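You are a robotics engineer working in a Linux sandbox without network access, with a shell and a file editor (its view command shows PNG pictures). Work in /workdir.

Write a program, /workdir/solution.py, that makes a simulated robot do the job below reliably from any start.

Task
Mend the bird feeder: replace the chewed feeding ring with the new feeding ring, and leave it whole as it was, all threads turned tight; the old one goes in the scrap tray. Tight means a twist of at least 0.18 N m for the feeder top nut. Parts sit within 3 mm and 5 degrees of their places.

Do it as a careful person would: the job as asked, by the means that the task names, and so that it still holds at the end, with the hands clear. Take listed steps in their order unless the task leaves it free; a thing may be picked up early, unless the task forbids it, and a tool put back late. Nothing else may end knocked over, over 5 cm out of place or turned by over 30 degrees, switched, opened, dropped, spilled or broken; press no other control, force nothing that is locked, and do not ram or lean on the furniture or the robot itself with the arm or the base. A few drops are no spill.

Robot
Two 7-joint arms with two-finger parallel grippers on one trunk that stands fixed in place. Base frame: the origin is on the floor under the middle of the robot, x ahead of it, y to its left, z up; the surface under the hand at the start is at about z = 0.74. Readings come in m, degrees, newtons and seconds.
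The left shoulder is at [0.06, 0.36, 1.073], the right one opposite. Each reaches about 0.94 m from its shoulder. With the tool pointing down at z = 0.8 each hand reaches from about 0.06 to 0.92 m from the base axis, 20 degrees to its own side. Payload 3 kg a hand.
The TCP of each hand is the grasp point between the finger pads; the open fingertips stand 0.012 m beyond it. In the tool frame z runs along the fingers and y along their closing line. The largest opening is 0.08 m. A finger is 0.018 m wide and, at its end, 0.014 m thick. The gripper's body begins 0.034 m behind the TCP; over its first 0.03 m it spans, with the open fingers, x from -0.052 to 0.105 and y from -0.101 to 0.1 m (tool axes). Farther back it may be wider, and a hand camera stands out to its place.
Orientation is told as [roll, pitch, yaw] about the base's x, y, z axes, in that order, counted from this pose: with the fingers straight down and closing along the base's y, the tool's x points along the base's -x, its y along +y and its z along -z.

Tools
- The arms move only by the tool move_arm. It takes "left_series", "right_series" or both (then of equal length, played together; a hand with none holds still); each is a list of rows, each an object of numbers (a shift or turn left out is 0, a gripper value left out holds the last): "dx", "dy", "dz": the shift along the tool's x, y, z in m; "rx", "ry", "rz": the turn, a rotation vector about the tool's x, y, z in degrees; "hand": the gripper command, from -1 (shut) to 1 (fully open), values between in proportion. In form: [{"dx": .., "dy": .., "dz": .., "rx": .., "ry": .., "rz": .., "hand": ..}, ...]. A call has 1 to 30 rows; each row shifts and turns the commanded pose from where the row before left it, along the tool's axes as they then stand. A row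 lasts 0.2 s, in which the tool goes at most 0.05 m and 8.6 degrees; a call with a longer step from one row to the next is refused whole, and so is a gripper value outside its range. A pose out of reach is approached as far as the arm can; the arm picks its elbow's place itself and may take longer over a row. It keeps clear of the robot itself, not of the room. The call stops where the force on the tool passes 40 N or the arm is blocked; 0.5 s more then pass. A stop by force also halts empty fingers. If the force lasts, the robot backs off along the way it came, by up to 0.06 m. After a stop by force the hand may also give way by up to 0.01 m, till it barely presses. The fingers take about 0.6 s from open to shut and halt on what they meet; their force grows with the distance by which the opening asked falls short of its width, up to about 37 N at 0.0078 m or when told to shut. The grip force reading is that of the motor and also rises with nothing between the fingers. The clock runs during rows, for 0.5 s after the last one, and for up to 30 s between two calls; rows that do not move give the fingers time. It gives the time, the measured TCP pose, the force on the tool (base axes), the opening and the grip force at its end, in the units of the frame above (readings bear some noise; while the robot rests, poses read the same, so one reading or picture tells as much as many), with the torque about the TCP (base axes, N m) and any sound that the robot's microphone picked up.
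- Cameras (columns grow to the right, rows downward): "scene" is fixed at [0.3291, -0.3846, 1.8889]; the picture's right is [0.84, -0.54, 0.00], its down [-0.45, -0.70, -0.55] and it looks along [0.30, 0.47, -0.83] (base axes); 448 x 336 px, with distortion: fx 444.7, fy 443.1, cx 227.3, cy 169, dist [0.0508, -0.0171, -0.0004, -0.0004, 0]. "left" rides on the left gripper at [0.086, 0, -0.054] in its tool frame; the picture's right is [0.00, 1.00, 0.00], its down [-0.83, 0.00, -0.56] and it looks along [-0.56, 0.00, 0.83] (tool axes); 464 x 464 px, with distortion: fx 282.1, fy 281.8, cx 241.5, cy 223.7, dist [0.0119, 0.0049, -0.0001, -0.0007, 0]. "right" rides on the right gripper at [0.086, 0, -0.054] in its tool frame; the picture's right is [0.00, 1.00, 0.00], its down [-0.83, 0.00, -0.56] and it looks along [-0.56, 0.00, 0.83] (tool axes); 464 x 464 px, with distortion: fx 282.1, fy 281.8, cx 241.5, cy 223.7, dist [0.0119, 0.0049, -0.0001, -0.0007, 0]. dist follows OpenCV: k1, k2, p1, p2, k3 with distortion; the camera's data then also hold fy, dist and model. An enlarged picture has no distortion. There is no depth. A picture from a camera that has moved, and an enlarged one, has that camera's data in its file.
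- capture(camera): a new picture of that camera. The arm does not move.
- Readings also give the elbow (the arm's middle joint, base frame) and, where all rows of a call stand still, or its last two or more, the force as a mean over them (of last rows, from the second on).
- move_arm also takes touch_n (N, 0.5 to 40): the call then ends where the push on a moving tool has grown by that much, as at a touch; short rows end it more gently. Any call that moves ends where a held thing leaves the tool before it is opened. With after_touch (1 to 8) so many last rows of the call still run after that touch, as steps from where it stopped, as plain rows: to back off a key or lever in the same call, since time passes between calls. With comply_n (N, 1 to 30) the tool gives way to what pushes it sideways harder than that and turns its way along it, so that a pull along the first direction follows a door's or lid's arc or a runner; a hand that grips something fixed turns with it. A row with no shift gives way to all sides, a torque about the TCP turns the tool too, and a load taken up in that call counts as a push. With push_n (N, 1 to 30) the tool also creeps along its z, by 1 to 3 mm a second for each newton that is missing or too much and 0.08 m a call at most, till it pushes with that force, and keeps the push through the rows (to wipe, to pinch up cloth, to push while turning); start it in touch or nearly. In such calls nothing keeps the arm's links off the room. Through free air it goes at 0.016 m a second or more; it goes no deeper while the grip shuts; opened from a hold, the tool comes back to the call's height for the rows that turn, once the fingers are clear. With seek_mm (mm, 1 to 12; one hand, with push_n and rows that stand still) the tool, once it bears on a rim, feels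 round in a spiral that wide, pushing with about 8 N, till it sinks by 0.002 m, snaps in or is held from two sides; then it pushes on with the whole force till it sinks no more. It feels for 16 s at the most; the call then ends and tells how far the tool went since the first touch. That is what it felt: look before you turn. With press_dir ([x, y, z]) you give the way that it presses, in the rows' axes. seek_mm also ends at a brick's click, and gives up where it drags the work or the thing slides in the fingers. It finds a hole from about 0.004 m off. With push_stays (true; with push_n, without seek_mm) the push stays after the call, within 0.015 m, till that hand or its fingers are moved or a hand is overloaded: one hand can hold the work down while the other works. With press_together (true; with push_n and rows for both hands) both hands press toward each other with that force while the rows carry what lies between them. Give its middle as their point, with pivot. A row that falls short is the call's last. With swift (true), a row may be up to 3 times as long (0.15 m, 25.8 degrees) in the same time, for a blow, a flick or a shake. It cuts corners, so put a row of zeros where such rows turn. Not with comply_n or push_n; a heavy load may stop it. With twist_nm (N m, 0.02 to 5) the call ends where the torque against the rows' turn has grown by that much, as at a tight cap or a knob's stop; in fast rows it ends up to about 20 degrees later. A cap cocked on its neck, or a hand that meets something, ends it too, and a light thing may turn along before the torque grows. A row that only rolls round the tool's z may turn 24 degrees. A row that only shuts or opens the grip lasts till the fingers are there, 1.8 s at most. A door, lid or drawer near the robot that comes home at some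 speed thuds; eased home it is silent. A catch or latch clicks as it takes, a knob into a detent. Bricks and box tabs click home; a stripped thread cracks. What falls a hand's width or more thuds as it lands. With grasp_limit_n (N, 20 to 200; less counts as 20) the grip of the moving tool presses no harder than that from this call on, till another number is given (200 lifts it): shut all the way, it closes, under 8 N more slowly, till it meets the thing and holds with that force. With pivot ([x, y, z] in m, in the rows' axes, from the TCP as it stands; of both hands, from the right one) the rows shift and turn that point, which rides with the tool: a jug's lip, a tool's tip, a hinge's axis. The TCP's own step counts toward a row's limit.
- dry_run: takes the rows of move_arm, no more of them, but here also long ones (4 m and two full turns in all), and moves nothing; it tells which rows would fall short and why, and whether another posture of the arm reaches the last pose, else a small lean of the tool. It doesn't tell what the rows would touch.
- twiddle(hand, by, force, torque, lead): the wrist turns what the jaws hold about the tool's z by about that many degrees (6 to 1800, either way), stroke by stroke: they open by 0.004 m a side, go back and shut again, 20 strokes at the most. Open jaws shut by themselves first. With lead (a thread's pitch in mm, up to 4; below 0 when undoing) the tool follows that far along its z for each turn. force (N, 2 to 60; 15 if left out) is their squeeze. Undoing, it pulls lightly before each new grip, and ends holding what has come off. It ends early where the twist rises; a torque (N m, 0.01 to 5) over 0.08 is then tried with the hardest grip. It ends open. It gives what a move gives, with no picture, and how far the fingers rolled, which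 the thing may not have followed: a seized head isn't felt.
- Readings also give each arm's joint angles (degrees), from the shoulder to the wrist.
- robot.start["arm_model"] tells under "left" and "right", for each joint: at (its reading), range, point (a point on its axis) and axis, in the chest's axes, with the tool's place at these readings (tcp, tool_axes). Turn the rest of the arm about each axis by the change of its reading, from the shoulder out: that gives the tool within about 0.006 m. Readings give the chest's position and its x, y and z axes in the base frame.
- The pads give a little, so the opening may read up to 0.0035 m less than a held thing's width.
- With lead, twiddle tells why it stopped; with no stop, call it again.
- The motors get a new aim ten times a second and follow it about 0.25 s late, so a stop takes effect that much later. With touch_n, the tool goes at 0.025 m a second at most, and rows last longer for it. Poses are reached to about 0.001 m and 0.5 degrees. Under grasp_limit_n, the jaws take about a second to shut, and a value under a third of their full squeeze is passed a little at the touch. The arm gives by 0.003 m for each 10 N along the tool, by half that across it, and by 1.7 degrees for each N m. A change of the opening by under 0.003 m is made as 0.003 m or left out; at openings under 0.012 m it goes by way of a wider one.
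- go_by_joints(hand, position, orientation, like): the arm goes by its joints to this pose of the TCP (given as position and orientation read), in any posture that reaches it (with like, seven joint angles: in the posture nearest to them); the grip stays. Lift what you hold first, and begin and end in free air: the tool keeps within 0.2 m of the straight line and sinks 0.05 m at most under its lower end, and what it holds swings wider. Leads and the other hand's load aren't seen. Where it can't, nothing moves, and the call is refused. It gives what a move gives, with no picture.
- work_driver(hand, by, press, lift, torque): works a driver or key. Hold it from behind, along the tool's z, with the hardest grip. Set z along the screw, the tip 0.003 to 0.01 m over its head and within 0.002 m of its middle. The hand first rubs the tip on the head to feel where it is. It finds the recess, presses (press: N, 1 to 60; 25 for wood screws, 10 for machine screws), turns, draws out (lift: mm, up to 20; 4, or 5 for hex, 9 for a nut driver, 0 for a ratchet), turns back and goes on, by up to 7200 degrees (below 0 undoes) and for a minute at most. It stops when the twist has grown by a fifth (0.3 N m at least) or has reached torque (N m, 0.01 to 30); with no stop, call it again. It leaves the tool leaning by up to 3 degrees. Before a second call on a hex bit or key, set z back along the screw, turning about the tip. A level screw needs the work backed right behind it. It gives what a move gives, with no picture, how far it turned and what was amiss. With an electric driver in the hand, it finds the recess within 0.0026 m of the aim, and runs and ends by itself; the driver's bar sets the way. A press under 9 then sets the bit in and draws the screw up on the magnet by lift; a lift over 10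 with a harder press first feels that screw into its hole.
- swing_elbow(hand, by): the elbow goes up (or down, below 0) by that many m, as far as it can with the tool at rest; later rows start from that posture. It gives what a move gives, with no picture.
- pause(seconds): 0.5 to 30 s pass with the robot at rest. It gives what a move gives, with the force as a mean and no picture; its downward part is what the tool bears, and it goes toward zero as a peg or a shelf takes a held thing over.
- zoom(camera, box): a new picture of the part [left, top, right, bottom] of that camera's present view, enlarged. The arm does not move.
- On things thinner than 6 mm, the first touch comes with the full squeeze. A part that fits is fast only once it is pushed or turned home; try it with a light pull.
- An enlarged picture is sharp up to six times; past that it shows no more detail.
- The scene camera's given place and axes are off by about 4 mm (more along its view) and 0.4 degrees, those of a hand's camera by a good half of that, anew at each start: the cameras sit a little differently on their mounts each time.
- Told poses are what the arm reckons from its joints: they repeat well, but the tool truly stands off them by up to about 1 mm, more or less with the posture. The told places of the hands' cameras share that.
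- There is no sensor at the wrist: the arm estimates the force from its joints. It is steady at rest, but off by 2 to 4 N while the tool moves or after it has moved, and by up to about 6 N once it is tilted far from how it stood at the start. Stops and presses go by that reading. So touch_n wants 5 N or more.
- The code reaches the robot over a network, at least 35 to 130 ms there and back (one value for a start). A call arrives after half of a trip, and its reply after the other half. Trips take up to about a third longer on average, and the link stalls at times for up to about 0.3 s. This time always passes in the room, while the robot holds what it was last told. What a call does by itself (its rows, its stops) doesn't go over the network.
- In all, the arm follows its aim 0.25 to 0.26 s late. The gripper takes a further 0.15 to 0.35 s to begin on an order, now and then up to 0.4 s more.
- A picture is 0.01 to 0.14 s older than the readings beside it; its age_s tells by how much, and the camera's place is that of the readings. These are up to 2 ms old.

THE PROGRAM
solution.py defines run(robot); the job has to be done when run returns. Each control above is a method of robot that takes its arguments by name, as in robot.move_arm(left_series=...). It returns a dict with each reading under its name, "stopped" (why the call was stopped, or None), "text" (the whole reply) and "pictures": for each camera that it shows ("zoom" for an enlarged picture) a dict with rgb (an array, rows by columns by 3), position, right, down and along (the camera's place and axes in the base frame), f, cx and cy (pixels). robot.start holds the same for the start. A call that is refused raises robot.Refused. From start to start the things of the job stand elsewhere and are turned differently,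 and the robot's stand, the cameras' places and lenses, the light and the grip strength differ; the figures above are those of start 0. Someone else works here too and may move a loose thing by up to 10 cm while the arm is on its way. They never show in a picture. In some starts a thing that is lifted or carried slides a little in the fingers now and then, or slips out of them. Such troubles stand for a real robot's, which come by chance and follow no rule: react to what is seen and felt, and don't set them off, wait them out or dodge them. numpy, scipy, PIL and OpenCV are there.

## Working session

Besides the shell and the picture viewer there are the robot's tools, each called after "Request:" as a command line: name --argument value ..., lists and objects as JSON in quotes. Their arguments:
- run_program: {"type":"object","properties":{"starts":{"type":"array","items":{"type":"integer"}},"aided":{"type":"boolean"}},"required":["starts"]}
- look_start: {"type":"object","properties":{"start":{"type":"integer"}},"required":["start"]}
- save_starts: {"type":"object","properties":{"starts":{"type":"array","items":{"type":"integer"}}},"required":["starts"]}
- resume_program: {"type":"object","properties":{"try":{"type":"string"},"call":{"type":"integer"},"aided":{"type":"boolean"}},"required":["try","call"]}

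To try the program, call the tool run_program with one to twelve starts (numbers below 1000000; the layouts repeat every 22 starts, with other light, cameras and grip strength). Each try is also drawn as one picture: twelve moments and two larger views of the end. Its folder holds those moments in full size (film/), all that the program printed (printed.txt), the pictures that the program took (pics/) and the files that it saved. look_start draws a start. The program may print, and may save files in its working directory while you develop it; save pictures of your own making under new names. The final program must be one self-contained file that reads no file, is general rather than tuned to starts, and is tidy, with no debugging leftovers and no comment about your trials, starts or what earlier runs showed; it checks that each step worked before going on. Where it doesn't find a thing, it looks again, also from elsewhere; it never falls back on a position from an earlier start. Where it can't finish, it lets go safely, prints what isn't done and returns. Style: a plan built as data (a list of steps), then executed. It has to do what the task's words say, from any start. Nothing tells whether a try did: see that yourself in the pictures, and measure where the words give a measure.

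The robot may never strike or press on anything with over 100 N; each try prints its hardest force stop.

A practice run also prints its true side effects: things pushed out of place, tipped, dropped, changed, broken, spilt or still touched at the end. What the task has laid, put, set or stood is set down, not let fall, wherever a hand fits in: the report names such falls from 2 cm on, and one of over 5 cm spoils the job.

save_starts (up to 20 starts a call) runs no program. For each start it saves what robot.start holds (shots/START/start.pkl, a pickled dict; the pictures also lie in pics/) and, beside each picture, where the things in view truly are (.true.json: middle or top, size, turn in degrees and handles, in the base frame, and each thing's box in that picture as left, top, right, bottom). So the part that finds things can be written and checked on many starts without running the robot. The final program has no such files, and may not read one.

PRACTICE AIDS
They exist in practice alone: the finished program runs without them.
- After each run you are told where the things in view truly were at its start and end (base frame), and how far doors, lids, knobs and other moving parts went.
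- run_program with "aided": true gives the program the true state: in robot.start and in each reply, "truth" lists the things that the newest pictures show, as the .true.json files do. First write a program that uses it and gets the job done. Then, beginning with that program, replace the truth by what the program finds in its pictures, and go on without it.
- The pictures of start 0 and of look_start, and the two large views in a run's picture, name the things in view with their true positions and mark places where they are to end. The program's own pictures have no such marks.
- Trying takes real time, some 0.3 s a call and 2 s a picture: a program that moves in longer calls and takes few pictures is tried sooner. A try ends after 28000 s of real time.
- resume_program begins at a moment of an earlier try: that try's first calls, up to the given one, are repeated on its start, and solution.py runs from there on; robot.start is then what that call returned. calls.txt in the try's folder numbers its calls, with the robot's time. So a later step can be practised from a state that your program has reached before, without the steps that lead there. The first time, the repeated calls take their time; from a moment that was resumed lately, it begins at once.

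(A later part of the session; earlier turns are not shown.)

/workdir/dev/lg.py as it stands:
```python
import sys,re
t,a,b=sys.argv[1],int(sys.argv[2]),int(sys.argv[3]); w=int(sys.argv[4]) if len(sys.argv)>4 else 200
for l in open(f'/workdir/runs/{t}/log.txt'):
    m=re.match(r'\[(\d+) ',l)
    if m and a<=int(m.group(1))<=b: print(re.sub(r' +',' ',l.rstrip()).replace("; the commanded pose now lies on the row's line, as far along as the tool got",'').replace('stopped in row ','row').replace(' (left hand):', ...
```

```bash
cd /workdir/dev; cat src/20_shapes.py src/30_vision.py src/35_table.py
```

```text
# ---------------------------------------------------------------- the things

class Turned:
    """A solid of revolution, given by its half section as (radius, height) corners in mm.

    The first `rims` corners show as edges in a picture. It may come to rest at any of its `leans`.
    """
    GRAIN = 0.00025
    least_edges = 0.33

    def __init__(self, colour, rims, section, leans=(0,), clear=False):
        self.colour, self.rims, self.leans, self.clear = colour, rims, leans, clear
        self.section = np.array(section) / 1000
        self.radius, self.height = self.section.max(0)
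        self.size = np.hypot(self.radius, self.height / 2)
        body = np.zeros((int(self.height / self.GRAIN) + 4, int(self.radius / self.GRAIN) + 4), np.uint8)
        cv2.fillPoly(body, [np.round(self.section / self.GRAIN + [0, 1]).astype(np.int32)], 1)
        self.core = cv2.erode(body, np.ones((5, 5), np.uint8))
        self.sides = list(zip(self.section, np.roll(self.section, -1, axis=0)))

    def resting(self, lean, yaw=0.0):
        """Its pose when it leans that much on a level top, with its middle over the origin."""
        R = spin(UP * np.radians(yaw)) @ spin([0, np.radians(lean), 0])
        depth = np.max(self.section @ [np.hypot(*R[:2, 2]), -R[2, 2]])
        return Pose(UP * depth - R[:, 2] * [1, 1, 0] * self.height / 2, R)

    def rests(self):
        yaws = range(0, 180, 10) if self.clear else range(0, 360, 20)   # the clear tube is the same from either end
        return [self.resting(lean, yaw) for lean in self.leans for yaw in (yaws if lean % 180 else [0])]

    def blocks(self, points):
        """Which points lie inside the opaque material."""
        x, y, z = np.moveaxis(points / self.GRAIN, -1, 0)
        row = np.clip(z + 1.5, 0, self.core.shape[0] - 1).astype(int)
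        col = np.clip(np.hypot(x, y) + 0.5, 0, self.core.shape[1] - 1).astype(int)
        return (self.core[row, col] > 0) & (not self.clear)

    def distance(self, points):
        """How far points are from the solid, with its hollows taken as filled."""
        here = np.column_stack([np.hypot(points[:, 0], points[:, 1]), points[:, 2]])
        gap = np.full(len(here), np.inf)
        for a, b in self.sides:
            near = a + np.clip((here - a) @ (b - a) / ((b - a) @ (b - a)), 0, 1)[:, None] * (b - a)
            gap = np.minimum(gap, np.linalg.norm(np.maximum(here - near, 0), axis=1))
        return np.maximum(gap, -here[:, 1])

    def edges(self, eye):
        """Points on the rims, and on the outline as seen from the eye, with their tangents."""
        points, tangents = [], []
        for r, z in self.section[:self.rims]:
            angles = np.linspace(0, 2 * np.pi, int(np.clip(r * 1800, 24, 90)), endpoint=False)
            points.append(around(r, z, angles))
            tangents.append(around(1.0, 0.0, angles + np.pi / 2))
        for (r0, z0), (r1, z1) in self.sides[:self.rims - 1]:
            if z1 - z0 < 0.005:
                continue
            graze = (r0 + (r1 - r0) * (eye[2] - z0) / (z1 - z0)) / (np.hypot(*eye[:2]) + 1e-9)
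            for side in (-1, 1) if abs(graze) < 0.9 else ():
                bearing = np.arctan2(eye[1], eye[0]) + side * np.arccos(graze)
                a, b = around(r0, z0, bearing), around(r1, z1, bearing)
                share = np.linspace(0.1, 0.9, int(np.clip((z1 - z0) * 400, 4, 14)))[:, None]
                points.append(a + share * (b - a))
                tangents.append(np.tile(unit(b - a), (len(share), 1)))
        return np.vstack(points), np.vstack(tangents)

    def corners(self):
        return np.vstack([around(r, z, np.arange(36) * np.pi / 18) for r, z in self.section])

    def skin(self, pitch):
        """Points all over the surface, about a pitch apart."""
        points = []
        for a, b in self.sides:
            count = max(1, round(np.linalg.norm(b - a) / pitch))
            for r, z in a + (np.arange(count)[:, None] + 0.5) / count * (b - a):
                points.append(around(r, z, np.linspace(0, 2 * np.pi, int(2 * np.pi * r / pitch) + 3)[1:]))
        return np.vstack(points)


class Tray:
    """The scrap tray: a shallow box with its long side along x."""
    colour, clear, radius, height, floor = 'steel', False, 0.085, 0.03, 0.004
    least_edges = 0.7
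    half = np.array([0.064, 0.054, 0.0])

    def rests(self):
        return [Pose(np.zeros(3), spin(UP * np.radians(yaw))) for yaw in range(0, 180, 15)]

    def blocks(self, points):
        return np.zeros(points.shape[:-1], bool)

    def distance(self, points):
        return np.linalg.norm(np.maximum(np.abs(points) - self.half - UP * self.height, 0), axis=1)

    def edges(self, eye):
        run = np.linspace(-0.8, 0.8, 14)
        long, short = lattice(run, [-1, 1], [0]), lattice([-1, 1], run, [0])
        tangents = np.repeat(np.eye(3)[:2], len(long), axis=0)
        return np.vstack([long, short]) * self.half + UP * self.height, tangents

    def skin(self, pitch):
        run = np.linspace(-0.95, 0.95, int(0.13 / pitch) + 2)
        return lattice(run, run, [0]) * self.half + UP * self.height


RING_SECTION = [(28.1, 0), (28.05, 35.9), (25.8, 35.9), (24.6, 28.3), (20.3, 28.3), (20.5, 0)]
SHAPES = {
    'dish': Turned('black', 2, [(77.7, 0), (84.4, 17.6), (81, 17.6), (76, 8), (0, 8), (0, 0)]),
    'rod': Turned('any', 3, [(4, 0), (4, 151.2), (3, 153.2), (0, 153.2), (0, 0)]),
    'tip': Turned('any', 2, [(4, 0), (3, 2), (0, 2), (0, 0)]),
    'old ring': Turned('pale green', 5, RING_SECTION, (0, 22, 90, 180)),
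    'new ring': Turned('green', 5, RING_SECTION, (0, 22, 90, 180)),
    'tube': Turned('any', 4, [(24.35, 0), (24.35, 80), (21.2, 80), (21.2, 0)], (0, 90), clear=True),
    'collar': Turned('red', 6, [(16.5, 0), (19.2, 0), (20.8, 5.9), (26.9, 5.9), (26.9, 17.8), (4.4, 17.8),
                                (4.4, 5.9), (16.5, 5.9)], (0, 90, 180)),
    'roof': Turned('copper', 6, [(71.1, 0), (71.1, 1.4), (29.4, 24.5), (12.9, 24.5), (12.9, 43.4), (4.4, 43.4),
                                 (4.4, 22), (28, 22), (68, 0)], (0, 144)),
    'nut': Turned('brass', 4, [(4.2, 0), (13.5, 0), (13.1, 15.5), (10, 20.4), (0, 23), (0, 0)], (0, 90, 158)),
    'tray': Tray(),
}
# Height of each part's foot over the foot of the dish when the feeder is whole.
SEAT = {'dish': 0.0, 'rod': 0.008, 'tip': 0.1592, 'old ring': 0.008, 'new ring': 0.008, 'tube': 0.036,
        'collar': 0.110, 'roof': 0.106, 'nut': 0.150}
# Hue range in degrees, saturation range, brightness range.
COLOURS = {
    'any': ((0, 360), (0, 1), (0, 1)),
    'wood': ((15, 70), (0.12, 0.68), (0.16, 1)),
    'black': ((0, 360), (0, 1), (0, 0.38)),
    'steel': ((175, 275), (0.04, 0.55), (0.1, 1)),
    'green': ((85, 175), (0.35, 1), (0.04, 1)),
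    'pale green': ((60, 185), (0.1, 0.75), (0.08, 1)),
    'red': ((330, 378), (0.3, 1), (0.12, 1)),
    'copper': ((3, 42), (0.3, 1), (0.12, 1)),
    'brass': ((20, 75), (0.25, 1), (0.1, 1)),
}


# ---------------------------------------------------------------- pictures

def camera_pose(picture):
    axes = np.column_stack([picture[k] for k in ('right', 'down', 'along')])
    return Pose(np.array(picture['position'], float), Rotation.from_matrix(axes).as_matrix())


def project(lens, local):
    """Pixels of points given in a camera's axes."""
    x, y = np.moveaxis(local[..., :2] / np.maximum(local[..., 2:], 1e-3), -1, 0)
    if lens.get('dist') is not None:
        k1, k2, p1, p2, _ = lens['dist']
        r2 = np.minimum(x * x + y * y, 2.0)
        gain = 1 + k1 * r2 + k2 * r2 * r2
        x, y = (x * gain + 2 * p1 * x * y + p2 * (r2 + 2 * x * x),
                y * gain + 2 * p2 * x * y + p1 * (r2 + 2 * y * y))
    return np.stack([lens['cx'] + lens['f'] * x, lens['cy'] + lens.get('fy', lens['f']) * y], -1)


def sample(image, pixels):
    """The picture's values at pixels of any array shape."""
    flat = pixels.reshape(-1, 2).astype(np.float32)
    padded = np.resize(flat, (len(flat) // 2000 + 1, 2000, 2))
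    values = cv2.remap(image, padded, None, cv2.INTER_LINEAR, borderMode=cv2.BORDER_REPLICATE)
    return values.reshape(-1, *image.shape[2:])[:len(flat)].reshape(*pixels.shape[:-1], *image.shape[2:])


def in_gripper(points, opening):
    """Which points, in the tool's axes, lie in the fingers or the palm."""
    x, y, z = np.moveaxis(points, -1, 0)
    y, back = np.abs(y) - opening / 2, np.maximum(0, -z - 0.006)
    finger = (np.abs(x) < 0.0115 + 0.2 * back) & (z < 0.0135) & (y > 0.0003) & (y < 0.017 + 1.3 * back)
    return finger | ((z < -0.034) & (np.abs(x) < 0.025))


class View:
    """A picture with its camera's pose and, for a hand's camera, the gripper that may be in the way."""

    def __init__(self, picture, mount_error=None, tool=None, opening=0.0):
        self.lens, self.tool, self.opening = picture, tool, opening
        self.told = camera_pose(picture)
        self.camera = self.told.carry(mount_error or upright(0, 0, 0))
        self.rgb = np.ascontiguousarray(picture['rgb'], np.float32)
        self.tone = np.log(cv2.GaussianBlur(self.rgb, (0, 0), 0.8) + 25)
        self.hsv = cv2.cvtColor(cv2.GaussianBlur(self.rgb, (0, 0), 1.0) / 255, cv2.COLOR_RGB2HSV)
        self.fields = {}

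    def pixels(self, points):
        return project(self.lens, self.camera.into(points))

    def scale(self, point):
        """Pixels to the metre at a point."""
        return self.lens['f'] / max(0.03, self.camera.into(point)[2])

    def framed(self, pixels):
        return np.all((pixels > 3) & (pixels < np.array(self.rgb.shape[1::-1]) - 4), axis=-1)

    def unhidden(self, points, things):
        """Which points neither the things nor the gripper hide."""
        rays = points[:, None] + unit(self.camera.p - points)[:, None] * np.arange(0.001, 0.15, 0.0012)[:, None]
        ahead = self.camera.into(rays)[..., 2] > 0
        hit = np.zeros(ahead.shape, bool)
        for shape, pose in things:
            hit |= shape.blocks(pose.into(rays))
        free = ~(hit & ahead).any(1)
        return free & self.past_gripper(points) if self.tool else free

    def past_gripper(self, points):
        reach = np.minimum(np.linalg.norm(points - self.camera.p, axis=1)[:, None], np.arange(0.06, 0.14, 0.003))
        rays = self.camera.p + unit(points - self.camera.p)[:, None] * reach[..., None]
        return ~in_gripper(self.tool.into(rays), self.opening).any(1)

    def is_colour(self, colour):
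        (h0, h1), (s0, s1), (v0, v1) = COLOURS[colour]
        h, s, v = np.moveaxis(self.hsv, -1, 0)
        return (((h - h0) % 360 <= h1 - h0) & (s >= s0) & (s <= s1) & (v >= v0) & (v <= v1)).astype(np.float32)

    def share(self, colour, points, unseen=0):
        """For each row of points, the share of those in the picture that have the colour."""
        pixels = self.pixels(points)
        seen = self.framed(pixels)
        count = seen.sum(-1)
        return np.where(count >= 6, (sample(self.is_colour(colour), pixels) * seen).sum(-1) / (count + 1e-9), unseen)

    def cover(self, things):
        """A mask of the pixels that the things take up."""
        mask = np.zeros(self.rgb.shape[:2], np.float32)
        for shape, pose in things:
            if self.camera.into(pose.p)[2] > shape.radius:
                outline = np.clip(self.pixels(pose.out(shape.skin(0.01))), -2000, 2000).astype(np.int32)
                cv2.fillConvexPoly(mask, cv2.convexHull(outline), 1)
        return mask

    def contrast(self, points, others):
        """For each row of points, how much their hue differs from that at a row of others, from 0 to 1."""
        here, there = (np.median(sample(self.tone, self.pixels(p)), axis=1) for p in (points, others))
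        gap = np.ptp(here - there, axis=1)
        return gap ** 2 / (gap ** 2 + 0.12 ** 2)

    def edge_field(self, blur):
        """Edge direction (as a doubled angle) times a strength that levels off at 1."""
        blur = round(max(0.3, blur), 1)
        if blur not in self.fields:
            gy, gx = np.gradient(cv2.GaussianBlur(self.tone, (0, 0), blur), axis=(0, 1))
            xx, yy, xy = (gx * gx).sum(2), (gy * gy).sum(2), (gx * gy).sum(2)
            floor = 4 * np.median(xx + yy) + (0.012 / max(1.0, blur)) ** 2
            self.fields[blur] = np.dstack([xx - yy, 2 * xy]) / (xx + yy + floor)[..., None]
        return self.fields[blur]

    def outline(self, model, others):
        """The visible edge points of placed shapes, and their normals in the picture."""
        points, tangents = [], []
        for shape, pose in model:
            p, t = shape.edges(pose.into(self.camera.p))
            points.append(pose.out(p))
            tangents.append(t @ pose.R.T)
        points, tangents = np.vstack(points), np.vstack(tangents)
        keep = self.unhidden(points, model + others)
        along = unit(self.pixels(points + 1e-4 * tangents) - self.pixels(points))
        return points[keep], along[keep, ::-1] * [1, -1]

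    def nearest_edges(self, pixels, normals, reach):
        """For each pixel: how far along its normal the likeliest edge lies, and how clear it is."""
        steps = np.arange(-int(2 * reach) - 3, int(2 * reach) + 4) / 2
        line = pixels[:, None] + normals[:, None] * steps[:, None]
        aside = normals[:, None, ::-1] * [1.5, -1.5]
        profile = sum(sample(self.tone, line + k * aside) for k in (-1, 0, 1)) / 3
        slope = np.linalg.norm(profile[:, 2:] - profile[:, :-2], axis=2)
        left, mid, right = slope[:, :-2], slope[:, 1:-1], slope[:, 2:]
        steps = steps[2:-2]
        clarity = mid ** 2 / (mid ** 2 + 0.04 ** 2) * ((mid >= left) & (mid > right))
        best = np.arange(len(pixels)), np.argmax(clarity * mid ** 0.3 * np.exp(-(steps / reach) ** 2), axis=1)
        bend = np.minimum(left[best] - 2 * mid[best] + right[best], -1e-9)
        return steps[best[1]] + np.clip((left[best] - right[best]) / bend, -1, 1) / 4, clarity[best]


def placed(group, pose):
    """A group is a list of (shape, height over the group's foot); this gives each shape its pose."""
    return [(shape, pose.shifted(pose.axis * lift)) for shape, lift in group]


def scores(view, group, pose, others, offsets, step):
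    """How well edges and colours bear out the group at each offset from a pose: (edges, colours)."""
    model = placed(group, pose)
    points, normals = view.outline(model, others)
    useful = view.framed(view.pixels(points + offsets[::len(offsets) // 30 + 1, None])).any(0)
    keep = np.flatnonzero(useful)[::useful.sum() // 140 + 1]
    pixels = view.pixels(points[keep] + offsets[:, None])
    nx, ny = normals[keep].T
    field = sample(view.edge_field(0.4 * step * view.scale(pose.p + UP * group[-1][1])), pixels)
    seen = view.framed(pixels)
    agree = (field[..., 0] * (nx * nx - ny * ny) + field[..., 1] * 2 * nx * ny) * seen
    edges = agree.sum(1) / np.maximum(seen.sum(1), max(36, 0.5 * len(keep)))
    colours = np.ones(len(offsets))
    for shape, place in model:
        skin = place.out(shape.skin(shape.radius / 3))
        shows = view.unhidden(skin, model + others)
        if shows.mean() > 0.15 or len(model) == 1:
            skin = skin[shows][::shows.sum() // 40 + 1]
            colours = np.minimum(colours, view.share(shape.colour, skin + offsets[:, None], 1))
    return edges, colours


def fit(views, group, pose, others, slack, reach=0.002, calibrate=False):
    """Slide a group onto the edges in the views.

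    slack: how far it may plausibly be off (level, in height, in lean, in yaw; m and degrees).
    With calibrate, the error of the camera's mount is fitted as well. Gives (pose, mount error).
    """
    level, height, lean, yaw = slack
    spread = np.r_[level, level, height, np.radians([lean, lean, yaw]),
                   np.array([0.003] * 3 + [0.005] * 3) * (1 if calibrate else 1e-6)]
    change = np.zeros(12)
    for shrink in (1, 0.6, 0.35, 0.2, 0.2):
        rows, gaps, clarities, widths = [], [], [], []
        for view in views:
            points, normals = view.outline(placed(group, pose), others)
            keep = view.framed(view.pixels(points))
            points, normals = points[keep], normals[keep]
            if not len(points):
                continue
            pixels, local = view.pixels(points), view.camera.into(points)
            width = max(1.5, reach * shrink * view.scale(points.mean(0)))
            gap, clarity = view.nearest_edges(pixels, normals, width)
            pull = np.column_stack([((project(view.lens, local + 1e-5 * e) - pixels) * normals).sum(1) * 1e5
                                    for e in np.eye(3)])
            world = pull @ view.camera.R.T
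            rows.append(np.hstack([world, np.cross(points - pose.p, world), -pull, -np.cross(local, pull)]))
            gaps.append(gap), clarities.append(clarity), widths.append(np.full(len(gap), width))
        if not rows:
            break
        rows, gaps, clarities, widths = np.vstack(rows) * spread, *map(np.concatenate, (gaps, clarities, widths))
        step = np.zeros(12)
        for soft in (1.0, 0.6, 0.4, 0.3):
            weight = clarities / (1 + ((gaps - rows @ step) / (soft * widths)) ** 2) ** 2 / (0.8 * widths) ** 2
            step = np.linalg.solve(rows.T @ (rows * weight[:, None]) + np.eye(12), rows.T @ (weight * gaps) - change)
        change += step
        step *= spread
        pose = Pose(pose.p + step[:3], spin(step[3:6]) @ pose.R)
        for view in views:
            view.camera = view.camera.carry(Pose(step[6:9], spin(step[9:])))
    return pose, views[0].told.inverse().carry(views[0].camera)


def peaks(offsets, values, apart, count):
    """Indices of the best values that lie some way apart."""
    values, best = values.copy(), []
    while len(best) < count and np.isfinite(values).any():
        best.append(np.argmax(values))
        values[np.linalg.norm(offsets - offsets[best[-1]], axis=1) < apart] = -np.inf
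    return best


def agreement(view, group, pose, others):
    """How well edges and colours bear out the group at a pose, each from 0 to 1."""
    return [values[0] for values in scores(view, group, pose, others, np.zeros((1, 3)), 0.0005)]


def locate(view, group, guesses, others, radius, slack):
    """The pose of the group within a radius of one of the guesses, or None."""
    size = max(shape.radius for shape, _ in group)
    step = min(max(radius / 14, 0.0005), size / 6, 0.006)
    offsets, rough = disc(radius, step), []
    for guess in guesses:
        edges, colours = scores(view, group, guess, others, offsets, step)
        merit = edges + 0.5 * np.minimum(colours, 0.6)
        rough += [(merit[i], guess.shifted(offsets[i])) for i in peaks(offsets, merit, size / 2, 2)]
    rough.sort(key=first, reverse=True)
    best, best_merit = None, 0
    for merit, pose in rough[:3]:
        if merit < max(0.2, rough[0][0] - 0.15):
            break
        fine = max(step / 3, 0.0004)
        offsets = disc(5 * fine, fine)
        pose = pose.shifted(offsets[np.argmax(scores(view, group, pose, others, offsets, fine)[0])])
        pose = fit([view], group, pose, others, slack, min(0.002, size / 4))[0]
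        edges, colours = agreement(view, group, pose, others)
        NOTE('locate', view, group, pose, others, edges, colours)
        merit = edges + 0.5 * min(colours, 0.6)
        if edges > group[0][0].least_edges and colours > 0.25 and merit > best_merit:
            best, best_merit = pose, merit
    return best


def salience(view, shape, spots, known):
    """How much something new of the shape's colour stands out over each spot, best with bare wood round it."""
    middles = spots[:, None] + UP * min(shape.radius, shape.height / 2)
    inside = middles + disc(0.8 * shape.radius, shape.radius / 3)
    outside = middles + around(shape.radius + 0.03, 0.0, np.arange(24) * np.pi / 12)
    new = 1 - np.minimum(1, 2 * sample(view.cover(known), view.pixels(inside)).mean(1))
    return new * view.share(shape.colour, inside) ** 0.5 * view.share('wood', outside) * view.contrast(inside, outside)


def likely_spots(view, shape, spots, known):
    merit = salience(view, shape, spots, known)
    return [spots[i] for i in peaks(spots, merit, 0.06, 5) if merit[i] > 0.12]


def sift(mask, how, size):
    return cv2.morphologyEx(mask.astype(np.uint8), how, cv2.getStructuringElement(cv2.MORPH_ELLIPSE, (size, size)))


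def patches(mask, least):
    """The connected patches of a mask that have at least so many cells."""
    count, labels, stats, _ = cv2.connectedComponentsWithStats(mask, connectivity=4)
    return [(labels == k).astype(np.uint8) for k in range(1, count) if stats[k, cv2.CC_STAT_AREA] >= least]


def hull(mask):
    return cv2.fillConvexPoly(np.zeros_like(mask), cv2.convexHull(cv2.findNonZero(mask)), 1)


class Table:
    """A map of the bare table top, and of whatever unknown things stand on it."""
    CELL, CORNER, CELLS = 0.005, np.array([0.2, -0.75]), (200, 310)
    TALL = 0.28

    def __init__(self, level, views, things):
        self.level = level
        spots = lattice(*(np.arange(n) * self.CELL + c for n, c in zip(self.CELLS, self.CORNER)), [level])
        # Floor and wall can pass for pale wood, so only full colour counts for the table's extent.
        wooden = patches(self.wood(spots, views, things, 0.6), 1)
        if not wooden:
            raise Trouble('the table does not show')
        top = hull(max(wooden, key=np.sum))
        bare = self.wood(spots, views, things, 0.35) & top
        unknown = np.zeros_like(top)
        for patch in patches(sift(top > bare, cv2.MORPH_OPEN, 11), 1):
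            unknown |= hull(patch)
        self.to_edge = cv2.distanceTransform(np.uint8(bare > unknown), cv2.DIST_L2, 5) * self.CELL
        self.to_unknown = np.minimum(cv2.distanceTransform(1 - unknown, cv2.DIST_L2, 5), 200) * self.CELL
        self.top = top

    def wood(self, spots, views, things, fullness):
        """The cells that lie under a known thing or show as wood, in a large patch, in one of the views."""
        found = np.zeros(len(spots), bool)
        for view in views:
            mask, saturation = view.is_colour('wood') > 0, view.hsv[..., 1]
            mask &= saturation > fullness * np.percentile(np.append(saturation[mask], 0), 75)
            mask = sum(patches(sift(mask, cv2.MORPH_OPEN, 5), 0.04 * mask.size), np.zeros(mask.shape, np.float32))
            mask *= 1 - view.cover(things)
            pixels = view.pixels(spots)
            found |= view.framed(pixels) & (view.camera.into(spots)[:, 2] > 0.05) & (sample(mask, pixels) > 0.5)
        for shape, pose in things:
            found |= np.linalg.norm((spots - pose.p)[:, :2], axis=1) < shape.radius + 0.015
        return sift(sift(found.reshape(self.CELLS), cv2.MORPH_CLOSE, 7), cv2.MORPH_OPEN, 21)

    def spots(self, every):
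        """Points on the table top, in every so many cells."""
        cells = np.argwhere(self.top[::every, ::every]) * every
        return np.column_stack([cells * self.CELL + self.CORNER, np.full(len(cells), self.level)])

    def cell(self, points):
        return tuple(np.clip(np.round((points[:, :2] - self.CORNER) / self.CELL), 0, np.array(self.CELLS) - 1)
                     .astype(int).T)

    def room(self, points):
        """How far points are from the nearest end of the bare top."""
        return self.to_edge[self.cell(points)]

    def distance(self, points):
        """How far points are from the unknown things, which are taken to be tall."""
        return np.hypot(self.to_unknown[self.cell(points)], np.maximum(0, points[:, 2] - self.level - self.TALL))
```

```bash
cd /workdir/dev; python lg.py 050_start87 205 245 230; echo ======; python lg.py 050_start92 1 75 230
```

```text
[208 348s] mv l [0.6606 0.1334 0.8494] yaw 110 d [-0.9 -0.3 0.4] F [-2.5 3.4 2.2] T [-0.01 -0.16 0.2 ] w 0.047 {'touch_n': 9}
[209 350s] mv l [0.6613 0.1333 0.8401] yaw 110 d [-0.2 -0.4 8.5] F [-1.8 3. 1.9] T [-0.09 -0.25 0.14] w 0.047 {'touch_n': 7} row8 TOUCH
[209 350s] lowered tube -1.0
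[213 354s] seen tube [0.6627 0.1303 0.7775] lean 0.2 0.90/1.00 err [0.5 0.3 1.5] tilt 0 yaw -68.0
[213 354s] seated tube [ 0.7 -0.7 -0.6] 0.0
[213 354s] joints left [ 1. 16. -7. 88. 87. 51. 34.] [ 14. 53. -1. 121. 104. 65. 50.]
[213 354s] STEP put the collar on cpu 32
[213 354s] way collar left tilt 0 yaw 0 lean 0 lands 0
[215 360s] seen collar [0.6999 0.3896 0.7416] lean 0.1 0.97/0.95 err [0.9 0.6 1.6] tilt 0 yaw -67.0
[217 363s] mv l [0.6998 0.3895 0.761 ] yaw -0 d [-0.5 0.4 -0.2] F [-2.3 1.4 1.5] T [-0.18 -0.19 -0.07] w 0.08 {'touch_n': 9}
[219 366s] mv l [0.7002 0.3889 0.7729] yaw -0 d [-0.1 -0.2 -0.3] F [-0.5 1.2 -1.9] T [-0.13 0.03 -0.18] w 0.0527 {'touch_n': 12}
[220 366s] held collar off [-0.1 0.5 -0.5] tilt 0.4 0.93/0.96 err [0.2 0.4 0.9] tilt 0 yaw -67.0
[221 369s] mv l [0.7043 0.3614 0.8882] yaw -0 d [-37.6 230.9 -58.6] F [-1.1 2.4 0.7] T [-0.25 -0.12 -0.11] w 0.0 row5 the held thing left the tool;
[221 369s] Trouble: the collar slipped out of the fingers.
[224 372s] sighted collar ('0.86', array([0.7035, 0.3911, 0.7409]), 'lean 0', 'err [0.6 0.1 0.9] tilt 0 yaw -59.0')
[232 386s] exam collar left cam [1.2 2.1 0.9] [0.7039 0.3913 0.741 ] axis [0.0021 0.002 1. ] lean 0.2 [('0', 0.92, 0.92), ('180', 0.32, 0.4)] err [0.9 0.4 1. ] tilt 0 yaw -59.0
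[232 386s] way collar left tilt 0 yaw 0 lean 0 lands 0
[234 394s] seen collar [0.7037 0.3915 0.7415] lean 0.1 0.96/1.00 err [0.7 0.5 1.5] tilt 0 yaw -59.0
[236 398s] mv l [0.7037 0.3917 0.7615] yaw 0 d [-0.3 0.1 0.4] F [-1.9 1.9 2.5] T [-0.21 -0.16 -0.02] w 0.08 {'touch_n': 9}
[238 401s] mv l [0.7042 0.392 0.7731] yaw 0 d [ 0.2 0.4 -0. ] F [ 0.1 1.1 -0.4] T [-0.15 -0.06 -0.09] w 0.0515 {'touch_n': 12}
[239 401s] held collar off [-0.2 0.5 -0.3] tilt 0.2 0.90/0.99 err [0. 0.4 1.3] tilt 0 yaw -59.0
[241 405s] held collar off [ 0.7 0.2 -0.4] tilt 0.1 0.86/1.00 err [0.6 0.5 1.6] tilt 0 yaw -59.0
[242 405s] seen tip [0.6619 0.1314 0.9013] lean 0.0 0.69/1.00 err [0.9 0.4 1.7] tilt 0 yaw -67.0
[244 408s] mv l [0.6616 0.1306 0.9347] yaw 0 d [1.1 0.6 0.6] F [-1.7 0.9 2. ] T [-0.16 -0.33 0.23] w 0.0515 {'touch_n': 9}
======
[22 24s] found dish [0.6236 0.2878 0.7377] lean 0.0 (5, np.float64(1.97)) err [ 3.6 -0.2 -2.7] tilt 0 yaw -168.0
[22 24s] found new ring [0.6541 0.2175 0.7402] lean 0.0 (3, np.float64(0.73)) err [ 9.1 -4.5 -12.8] tilt 22 yaw -118.0
[22 24s] found tray [ 0.6469 -0.3296 0.7402] lean 0.9 (4, np.float64(2.56)) err [-2.9 0.2 0.2] tilt 0 yaw -90.0 (stale)
[22 24s] joints left [-12. -44. -13. 112. -9. 55. -14.] [ 13. 7. 15. 157. 7. 66. 23.]
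[22 24s] joints right [ 12. -49. -29. 112. -23. 59. -5.] [ 36. 7. 9. 156. 2. 70. 40.]
[22 24s] STEP check the camera on the feeder cpu 19
[30 56s] exam roof left cam [-0.4 -1.9 -5.5] [0.6207 0.2876 0.8477] axis [-0.0001 0.0013 1. ] lean 0.1 [('0', 0.84, 0.83)] err [ 0.7 -0.4 1.7] tilt 0 yaw -168.0
[30 56s] joints left [ 20. 7. -32. 120. 3. 48. -95.] [ 37. 13. -14. 130. 67. 60. 76.]
[30 56s] STEP unscrew the nut cpu 20
[32 62s] seen dish [0.6204 0.2874 0.7418] lean 0.3 0.88/0.94 err [ 0.7 -0.3 1.4] tilt 0 yaw -168.0
[34 63s] seen nut [0.6208 0.288 0.8919] lean 0.3 0.62/0.97 err [ 0.8 -0.1 1.9] tilt 0 yaw -168.0
[36 66s] mv l [0.6212 0.2881 0.9059] yaw -0 d [ 0.1 0.8 -0.6] F [-0.2 1.5 1.1] T [-0.29 0.07 0.14] w 0.08 {'touch_n': 9}
[39 70s] seen roof [0.6203 0.2875 0.8477] lean 0.2 0.84/0.69 err [ 0.3 -0.6 1.7] tilt 0 yaw -168.0
[39 70s] seen nut [0.6209 0.2872 0.8924] lean 0.1 0.66/0.76 0.67/0.81 0.62/0.84 err [ 0.9 -0.8 2.4] tilt 0 yaw -168.0
[39 70s] gap 0.75
[43 77s] mv l [0.6208 0.2878 0.9051] yaw -170 d [ 0.5 1.1 -1.6] F [-6.6 2.1 15.1] T [-0.01 -0.18 -0.08] w 0.0253 {'push_n': 15}
[44 81s] mv l [0.6204 0.2869 0.9062] yaw 100 d [ 0.1 0.2 -1.4] F [-1.8 1.5 2.9] T [-0.14 -0.15 0.02] w 0.0253 {'push_n': 4}
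[50 91s] Trouble: the fingers did not get the nut.
[54 101s] seen dish None None 0.03/0.51
[55 101s] sighted dish ('0.76', array([0.5958, 0.2227, 0.7416]), 'lean 0', 'err [ 0.2 -0.8 1.2] tilt 0 yaw -172.0')
[57 104s] seen dish [0.5949 0.2224 0.7415] lean 0.5 0.82/0.96 err [-0.7 -1. 1.1] tilt 0 yaw -172.0
[59 105s] seen dish [0.5956 0.223 0.7415] lean 0.4 0.87/0.94 err [-0.3 -0.5 1.1] tilt 0 yaw -172.0
[61 106s] seen nut [0.5967 0.2245 0.8925] lean 0.2 0.64/0.91 err [0.6 0.5 1.5] tilt 0 yaw 139.0
[63 110s] mv l [0.5964 0.2237 0.906 ] yaw 0 d [-0.9 -1.6 0.8] F [ 0. -0.1 1. ] T [-0.12 -0.19 0.11] w 0.08 {'touch_n': 9}
[66 114s] seen roof [0.5957 0.2238 0.8472] lean 0.2 0.86/0.83 err [ 0.7 -0.3 1.2] tilt 0 yaw -173.0
[66 114s] seen nut [0.5958 0.2248 0.892 ] lean 0.1 0.77/0.86 0.78/0.86 0.75/0.86 err [-0.2 0.8 1. ] tilt 0 yaw 139.0
[66 114s] gap 0.80
[70 121s] mv l [0.5954 0.2239 0.9059] yaw -180 d [-0.2 -0.1 -0.4] F [-4.9 1.3 13.7] T [-0.26 0.15 0.17] w 0.0269 {'push_n': 15}
[71 125s] mv l [0.596 0.2244 0.9073] yaw 90 d [0.4 0.4 0.1] F [-2.2 2.1 5.3] T [-0.18 0.07 0.07] w 0.0269 {'push_n': 4}
```

```bash
cd /workdir; ls runs/050_start92 runs/050_start92/film; sed -n 40,56p runs/050_start92/calls.txt | cut -c1-300; grep -n -i "force\|stop" runs/050_start87/log.txt | cut -c1-260 | head -20; grep -n -i "40 N\|passed" runs/050_start87/calls.txt | cut -c1-300 | head
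```

```text
runs/050_start92:
calls.txt
film
film.png
fits0.jpg
fits1.jpg
fits2.jpg
fits3.jpg
log.txt
map.png
pics
printed.txt
snaps.pkl
solution.py

runs/050_start92/film:
00_0s.png
01_24s.png
02_74s.png
03_101s.png
04_130s.png
05_165s.png
06_241s.png
07_305s.png
08_377s.png
09_469s.png
10_650s.png
11_741s.png
40 71.8 s move_arm
41 73.6 s move_arm
42 75.2 s move_arm
43 76.9 s move_arm
44 80.8 s move_arm
45 81.9 s move_arm
46 85.5 s move_arm
47 86.5 s move_arm
48 88.2 s move_arm
49 89.8 s move_arm
50 91.4 s move_arm
51 92.9 s move_arm
52 94.5 s move_arm
53 100.7 s move_arm
54 100.8 s zoom
55 101.2 s capture
56 103.6 s move_arm
22:[73 141s]   mv l [0.6614 0.1299 0.9144] yaw 100 d [ -0.1  -0.5 -11. ] F [-2.6  1.8 -0.5] T [-0.32 -0.13 -0.13] w 0.0267 {'touch_n': 6} stopped in row 2 (left hand): TOUCH; the commanded pose now lies on the row's line, as far along as the tool got
34:[90 172s]   mv l [0.6797 0.2888 0.756 ] yaw -60 d [ 1.5 -0.  10.2] F [-0.7  2.2  0.9] T [-0.34  0.   -0.04] w 0.0257 {'touch_n': 6} stopped in row 6 (left hand): TOUCH; the commanded pose now lies on the row's line, as far along as the tool got
48:[108 197s]   mv l [ 0.5601 -0.0312  0.7803] yaw 0 d [-0.3  0.1  8.9] F [-1.5  0.   0.4] T [ 0.   -0.2   0.01] w 0.0257 {'touch_n': 6} stopped in row 7 (left hand): TOUCH; the commanded pose now lies on the row's line, as far along as the tool got
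62:[126 222s]   mv l [0.7005 0.3892 0.761 ] yaw -0 d [ 1.  -0.   9.1] F [-1.3  2.   1.3] T [-0.36 -0.14  0.11] w 0.0527 {'touch_n': 6} stopped in row 7 (left hand): TOUCH; the commanded pose now lies on the row's line, as far along as the tool got
77:[144 252s]   mv l [0.7779 0.2527 0.8046] yaw 110 d [ 0.1 -1.2  8. ] F [-2.2  1.6  0.3] T [-0.24 -0.2   0.31] w 0.0467 {'touch_n': 6} stopped in row 8 (left hand): TOUCH; the commanded pose now lies on the row's line, as far along as the tool got
91:[162 278s]   mv l [0.5192 0.1914 0.7772] yaw 110 d [ 1.1 -0.6  8.5] F [-2.1  2.4  1.7] T [-0.02 -0.12  0.17] w 0.0555 {'touch_n': 6} stopped in row 7 (left hand): TOUCH; the commanded pose now lies on the row's line, as far along as the tool got
106:[186 315s]   mv l [0.6599 0.1335 0.7847] yaw 120 d [-0.5 -0.6  8.7] F [-2.1  1.7  3. ] T [ 0.   -0.12  0.09] w 0.0555 {'touch_n': 7} stopped in row 8 (left hand): TOUCH; the commanded pose now lies on the row's line, as far along as the tool got
122:[209 350s]   mv l [0.6613 0.1333 0.8401] yaw 110 d [-0.2 -0.4  8.5] F [-1.8  3.   1.9] T [-0.09 -0.25  0.14] w 0.047 {'touch_n': 7} stopped in row 8 (left hand): TOUCH; the commanded pose now lies on the row's line, as far along as the tool got
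133:[221 369s]   mv l [0.7043 0.3614 0.8882] yaw -0 d [-37.6 230.9 -58.6] F [-1.1  2.4  0.7] T [-0.25 -0.12 -0.11] w 0.0  stopped in row 5 (left hand): the held thing left the tool; 
146:[251 421s]   mv l [0.6619 0.1299 0.8714] yaw 0 d [ 1.  -0.6  8.7] F [-0.8  0.7  0.8] T [-0.07 -0.09  0.06] w 0.051 {'touch_n': 7} stopped in row 8 (left hand): TOUCH; the commanded pose now lies on the row's line, as far along as the tool got
161:[271 450s]   mv l [0.6613 0.13   0.8867] yaw -0 d [-0.5 -0.1  8. ] F [-0.5  1.6  1.7] T [-0.17 -0.15  0.27] w 0.0255 {'touch_n': 7} stopped in row 8 (left hand): TOUCH; the commanded pose now lies on the row's line, as far along as the tool got
175:[290 476s]   mv l [0.6609 0.1307 0.9149] yaw -0 d [ 0.  -0.3  9.3] F [-1.3  1.   1.3] T [-0.1  -0.27 -0.07] w 0.0255 {'touch_n': 7} stopped in row 8 (left hand): TOUCH; the commanded pose now lies on the row's line, as far along as the tool got
196:[324 549s]   mv l [0.6616 0.1301 0.9067] yaw -117 d [-0.3  0.   0.1] F [-0.6  1.8  2. ] T [-0.24 -0.08  0.12] w 0.0267 {'push_n': 15, 'twist_nm': 0.25} stopped in row 6 (left hand): TWIST; 
216:[337 580s]   mv l [0.6618 0.1301 0.9052] yaw -110 d [-0.2 -0.7  0.1] F [-2.   1.4  1.3] T [-0.05 -0.25 -0.02] w 0.0253 {'push_n': 15, 'twist_nm': 0.25} stopped in row 4 (left hand): TWIST; 
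220:[339 582s]   mv l [0.6617 0.1299 0.9051] yaw -116 d [-0.1 -0.2 -0.1] F [-2.1  0.9  2.2] T [-0.18 -0.34 -0.08] w 0.0253 {'push_n': 15} stopped in row 2 (left hand): the force on the tool passed its limit at 40 N (the readings are from after the stop); 
256:[374 645s]   mv r [ 0.7502 -0.0803  0.7695] yaw 0 d [ 1.4 -0.1  9.5] F [-1.5 -3.2 -0.8] T [ 0.17 -0.24  0.19] w 0.0553 {'touch_n': 6} stopped in row 9 (right hand): TOUCH; the commanded pose now lies on the row's line, as far along as the tool got
```

```bash
cd /workdir/dev; cat dbg.py | head -120; cat lg.py
```

```text
# ======== dev only
import time, pickle, traceback
np.set_printoptions(precision=4, suppress=True, linewidth=220)
TRUE = {'dish':'bird feeder dish','old ring':'chewed feeding ring','new ring':'new feeding ring','tube':'seed tube','collar':'tube collar','roof':'feeder roof','nut':'feeder top nut','tray':'scrap tray'}
MID = {'dish':.0806,'old ring':.018,'new ring':.018,'tube':.04,'collar':.009,'roof':.022,'nut':.012,'tray':.015}
class Spy:
    def __init__(s, robot): s.r=robot; s.start=robot.start; s.Refused=robot.Refused; s.truth={}; s.n=0; s.t=0; s.fresh=set()
    def __getattr__(s, k):
        def f(**kw):
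            r=getattr(s.r,k)(**kw); s.n+=1; s.t=r.get('clock',s.t)
            if r.get('pictures'): s.fresh={t['name'] for t in r.get('truth') or []}
            for t in r.get('truth') or []: s.truth[t['name']]=t
            return r
        return f
SPY=None; LAST=[]; SHEET=[]
_print=print; LOG=open('log.txt','w',buffering=1)
def say(*a): _print('[%d %.0fs]'%(SPY.n,SPY.t),*a,file=LOG)
def print(*a): say(*a); _print('[%d]'%SPY.n,*a)
def err(name,pose):
    n='dish' if name=='tip' else name; t=SPY.truth.get(TRUE[n])
    if not t or not pose: return ''
    c=pose.out(UP*(MID[n]-(SEAT['tip'] if name=='tip' else 0)))
    return 'err %s tilt %s yaw %s%s'%(np.round((c-t['centre'])*1000,1),t.get('tilt'),t['yaw'],'' if TRUE[n] in SPY.fresh else ' (stale)')
def keep(name,pose):
    sc=' '.join('%.2f/%.2f'%l[4:] for l in LAST)
    if LAST:
        view,group,p,others,e,c=next((l for l in LAST if l[2] is pose),LAST[0])
        im=np.ascontiguousarray(view.rgb.astype(np.uint8))
        for u in view.pixels(view.outline(placed(group,p),others)[0]): cv2.circle(im,tuple(np.clip(np.round(u),-999,999).astype(int).tolist()),1,(0,255,255) if pose else (255,0,255),-1)
        cv2.putText(im,'%d %s %.2f/%.2f'%(SPY.n,name,e,c),(4,22),0,0.75,(255,255,0),2); SHEET.append(cv2.resize(im,(310,310),interpolation=cv2.INTER_AREA))
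    LAST.clear(); return sc
def flush():
    for k in range(0,len(SHEET),30):
        ims=SHEET[k:k+30]; ims=ims+[ims[0]*0]*(-len(ims)%6)
        cv2.imwrite('fits%d.jpg'%(k//30),np.vstack([np.hstack(ims[i:i+6]) for i in range(0,len(ims),6)])[...,::-1])
def snapshot(job):
    return dict(n=SPY.n,at={k:(v.p.tolist(),v.R.tolist()) for k,v in job.at.items()},stack=list(job.stack),level=job.level,table=job.table and dict(job.table.__dict__),
        hands=[dict(name=h.name,part=h.part,grip=h.grip and (h.grip.tilt,tuple(h.grip.held),h.grip.width),me=h.mount_error and tuple(h.mount_error),yaw=h.aim.yaw,aim=tuple(h.aim.pose)) for h in job.hands],
        start=START,more={k:v for k,v in job.__dict__.items() if isinstance(v,(float,int,str,bool))})
SNAPS={}; JOINTS={'left':[],'right':[]}
def NOTE(kind,*a):
    if kind=='locate': LAST.append(a)
    elif kind=='move':
        h,r,o=a; JOINTS[h.name].append(h.joints)
        if VERBOSE or r['stopped'] or o or np.linalg.norm(h.aim.pose.p-h.pose.p)>0.003:
            say('  mv',h.name[0],h.pose.p,'yaw %.0f'%h.stance.yaw,'d',np.round((h.pose.p-h.aim.pose.p)*1000,1),'F',h.force,'T',h.torque,'w',h.opening,o or '',(r['stopped'] or '').replace('the commanded pose is now the measured one','').replace('the force on the tool changed by as much as was asked','TOUCH').replace('the torque grew by the amount asked','TWIST')[:260])
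    elif kind=='found': j,n=a[:2]; keep(n,None); say('found',n,j.at[n].p,'lean %.1f'%j.at[n].lean,a[2:],err(n,j.at[n]))
    elif kind=='seen': j,n,p=a; say(' seen',n,p and p.p,p and 'lean %.1f'%p.lean,keep(n,p),err(n,p))
    elif kind=='held':
        j,h,p=a; d=p and h.load
        say(' held',h.part,p and ('off %s tilt %.1f'%(np.round(d.into(p.p)*1000,1),np.degrees(np.arccos(min(1,d.axis@p.axis))))),keep(h.part,p),err(h.part,p))
    elif kind=='examined':
        j,n,h,res,p,e,views=a; LAST.clear()
        say('exam',n,h.name,'cam',np.round(e.p*1000,1),p.p,'axis',p.axis,'lean %.1f'%p.lean,[('%.0f'%r[2].lean,round(float(r[0]),2),round(float(r[1][-3]),2)) for r in res],err(n,p))
        for v in views: LAST.append((v,j.group(n),p,j.things([n]),0,0)); keep(n,p)
    elif kind=='sighted':
        j,n,s=a; keep(n,s and s[1]); say(' sighted',n,s and ('%.2f'%s[0],s[1].p,'lean %.0f'%s[1].lean,err(n,s[1])))
    elif kind=='way' and a[2]: j,n,w=a; say(' way',n,w.hand.name,'tilt',w.grip.tilt,'yaw %.0f'%w.stance.yaw,'lean %.0f'%j.at[n].lean,'lands %.0f'%landing(n,w.grip)[0])
    elif kind=='map':
        j=a[0]; t=j.table; im=np.zeros((*t.CELLS,3),np.uint8); im[t.to_edge>0]=(90,160,200); im[t.to_unknown==0]=(0,0,255)
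        for s,p in j.things(): cv2.circle(im,tuple(int(v[0]) for v in t.cell(p.p[None])[::-1]),int(s.radius/t.CELL),(255,255,255))
        cv2.imwrite('map.png',im[::-1,::-1])
    elif kind=='lowered': j,h,o=a; say(' lowered',h.part,'%.1f'%(o*1000))
    elif kind=='seated': say(' seated',a[1],np.round(a[2]*1000,1),'%.1f'%a[3])
    elif kind=='pull':
        j,h,rise,slack=a; d,r=SPY.truth.get('bird feeder dish'),SPY.truth.get('new feeding ring')
        say('  pull %.0f'%(rise*1000),'slack',slack,'F',h.force,'w',h.opening,*((r['centre'],r['tilt'],d['centre'],d['tilt'],d['yaw']) if d and r else ()))
    elif kind=='gap': say(' gap %.2f'%(a[1]*1000))
    elif kind=='spot': say(' spot',a[1],a[2].p)
    elif kind=='step':
        for k,v in JOINTS.items():
            if v: say('  joints',k,np.min(v,0).round(),np.max(v,0).round()); v.clear()
        say('STEP',a[1],'cpu %.0f'%time.process_time()); SNAPS[a[1]]=snapshot(a[0]); pickle.dump(SNAPS,open('snaps.pkl','wb'))
    else: say(kind,*a[kind=='way':])
_run=run
def run(robot):
    global SPY,START
    SPY=Spy(robot)
    START=S['start'] if 'S' in globals() else {**{k:v for k,v in robot.start.items() if k!='truth'},'pictures':{k:{**p,'rgb':np.broadcast_to(np.uint8(0),p['rgb'].shape)} for k,p in robot.start['pictures'].items()}}
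    try: _run(SPY)
    except Exception: print(traceback.format_exc())
    flush()
VERBOSE=False
import sys,re
t,a,b=sys.argv[1],int(sys.argv[2]),int(sys.argv[3]); w=int(sys.argv[4]) if len(sys.argv)>4 else 200
for l in open(f'/workdir/runs/{t}/log.txt'):
    m=re.match(r'\[(\d+) ',l)
    if m and a<=int(m.group(1))<=b: print(re.sub(r' +',' ',l.rstrip()).replace("; the commanded pose now lies on the row's line, as far along as the tool got",'').replace('stopped in row ','row').replace(' (left hand):','').replace(' (right hand):','')[:w])
```

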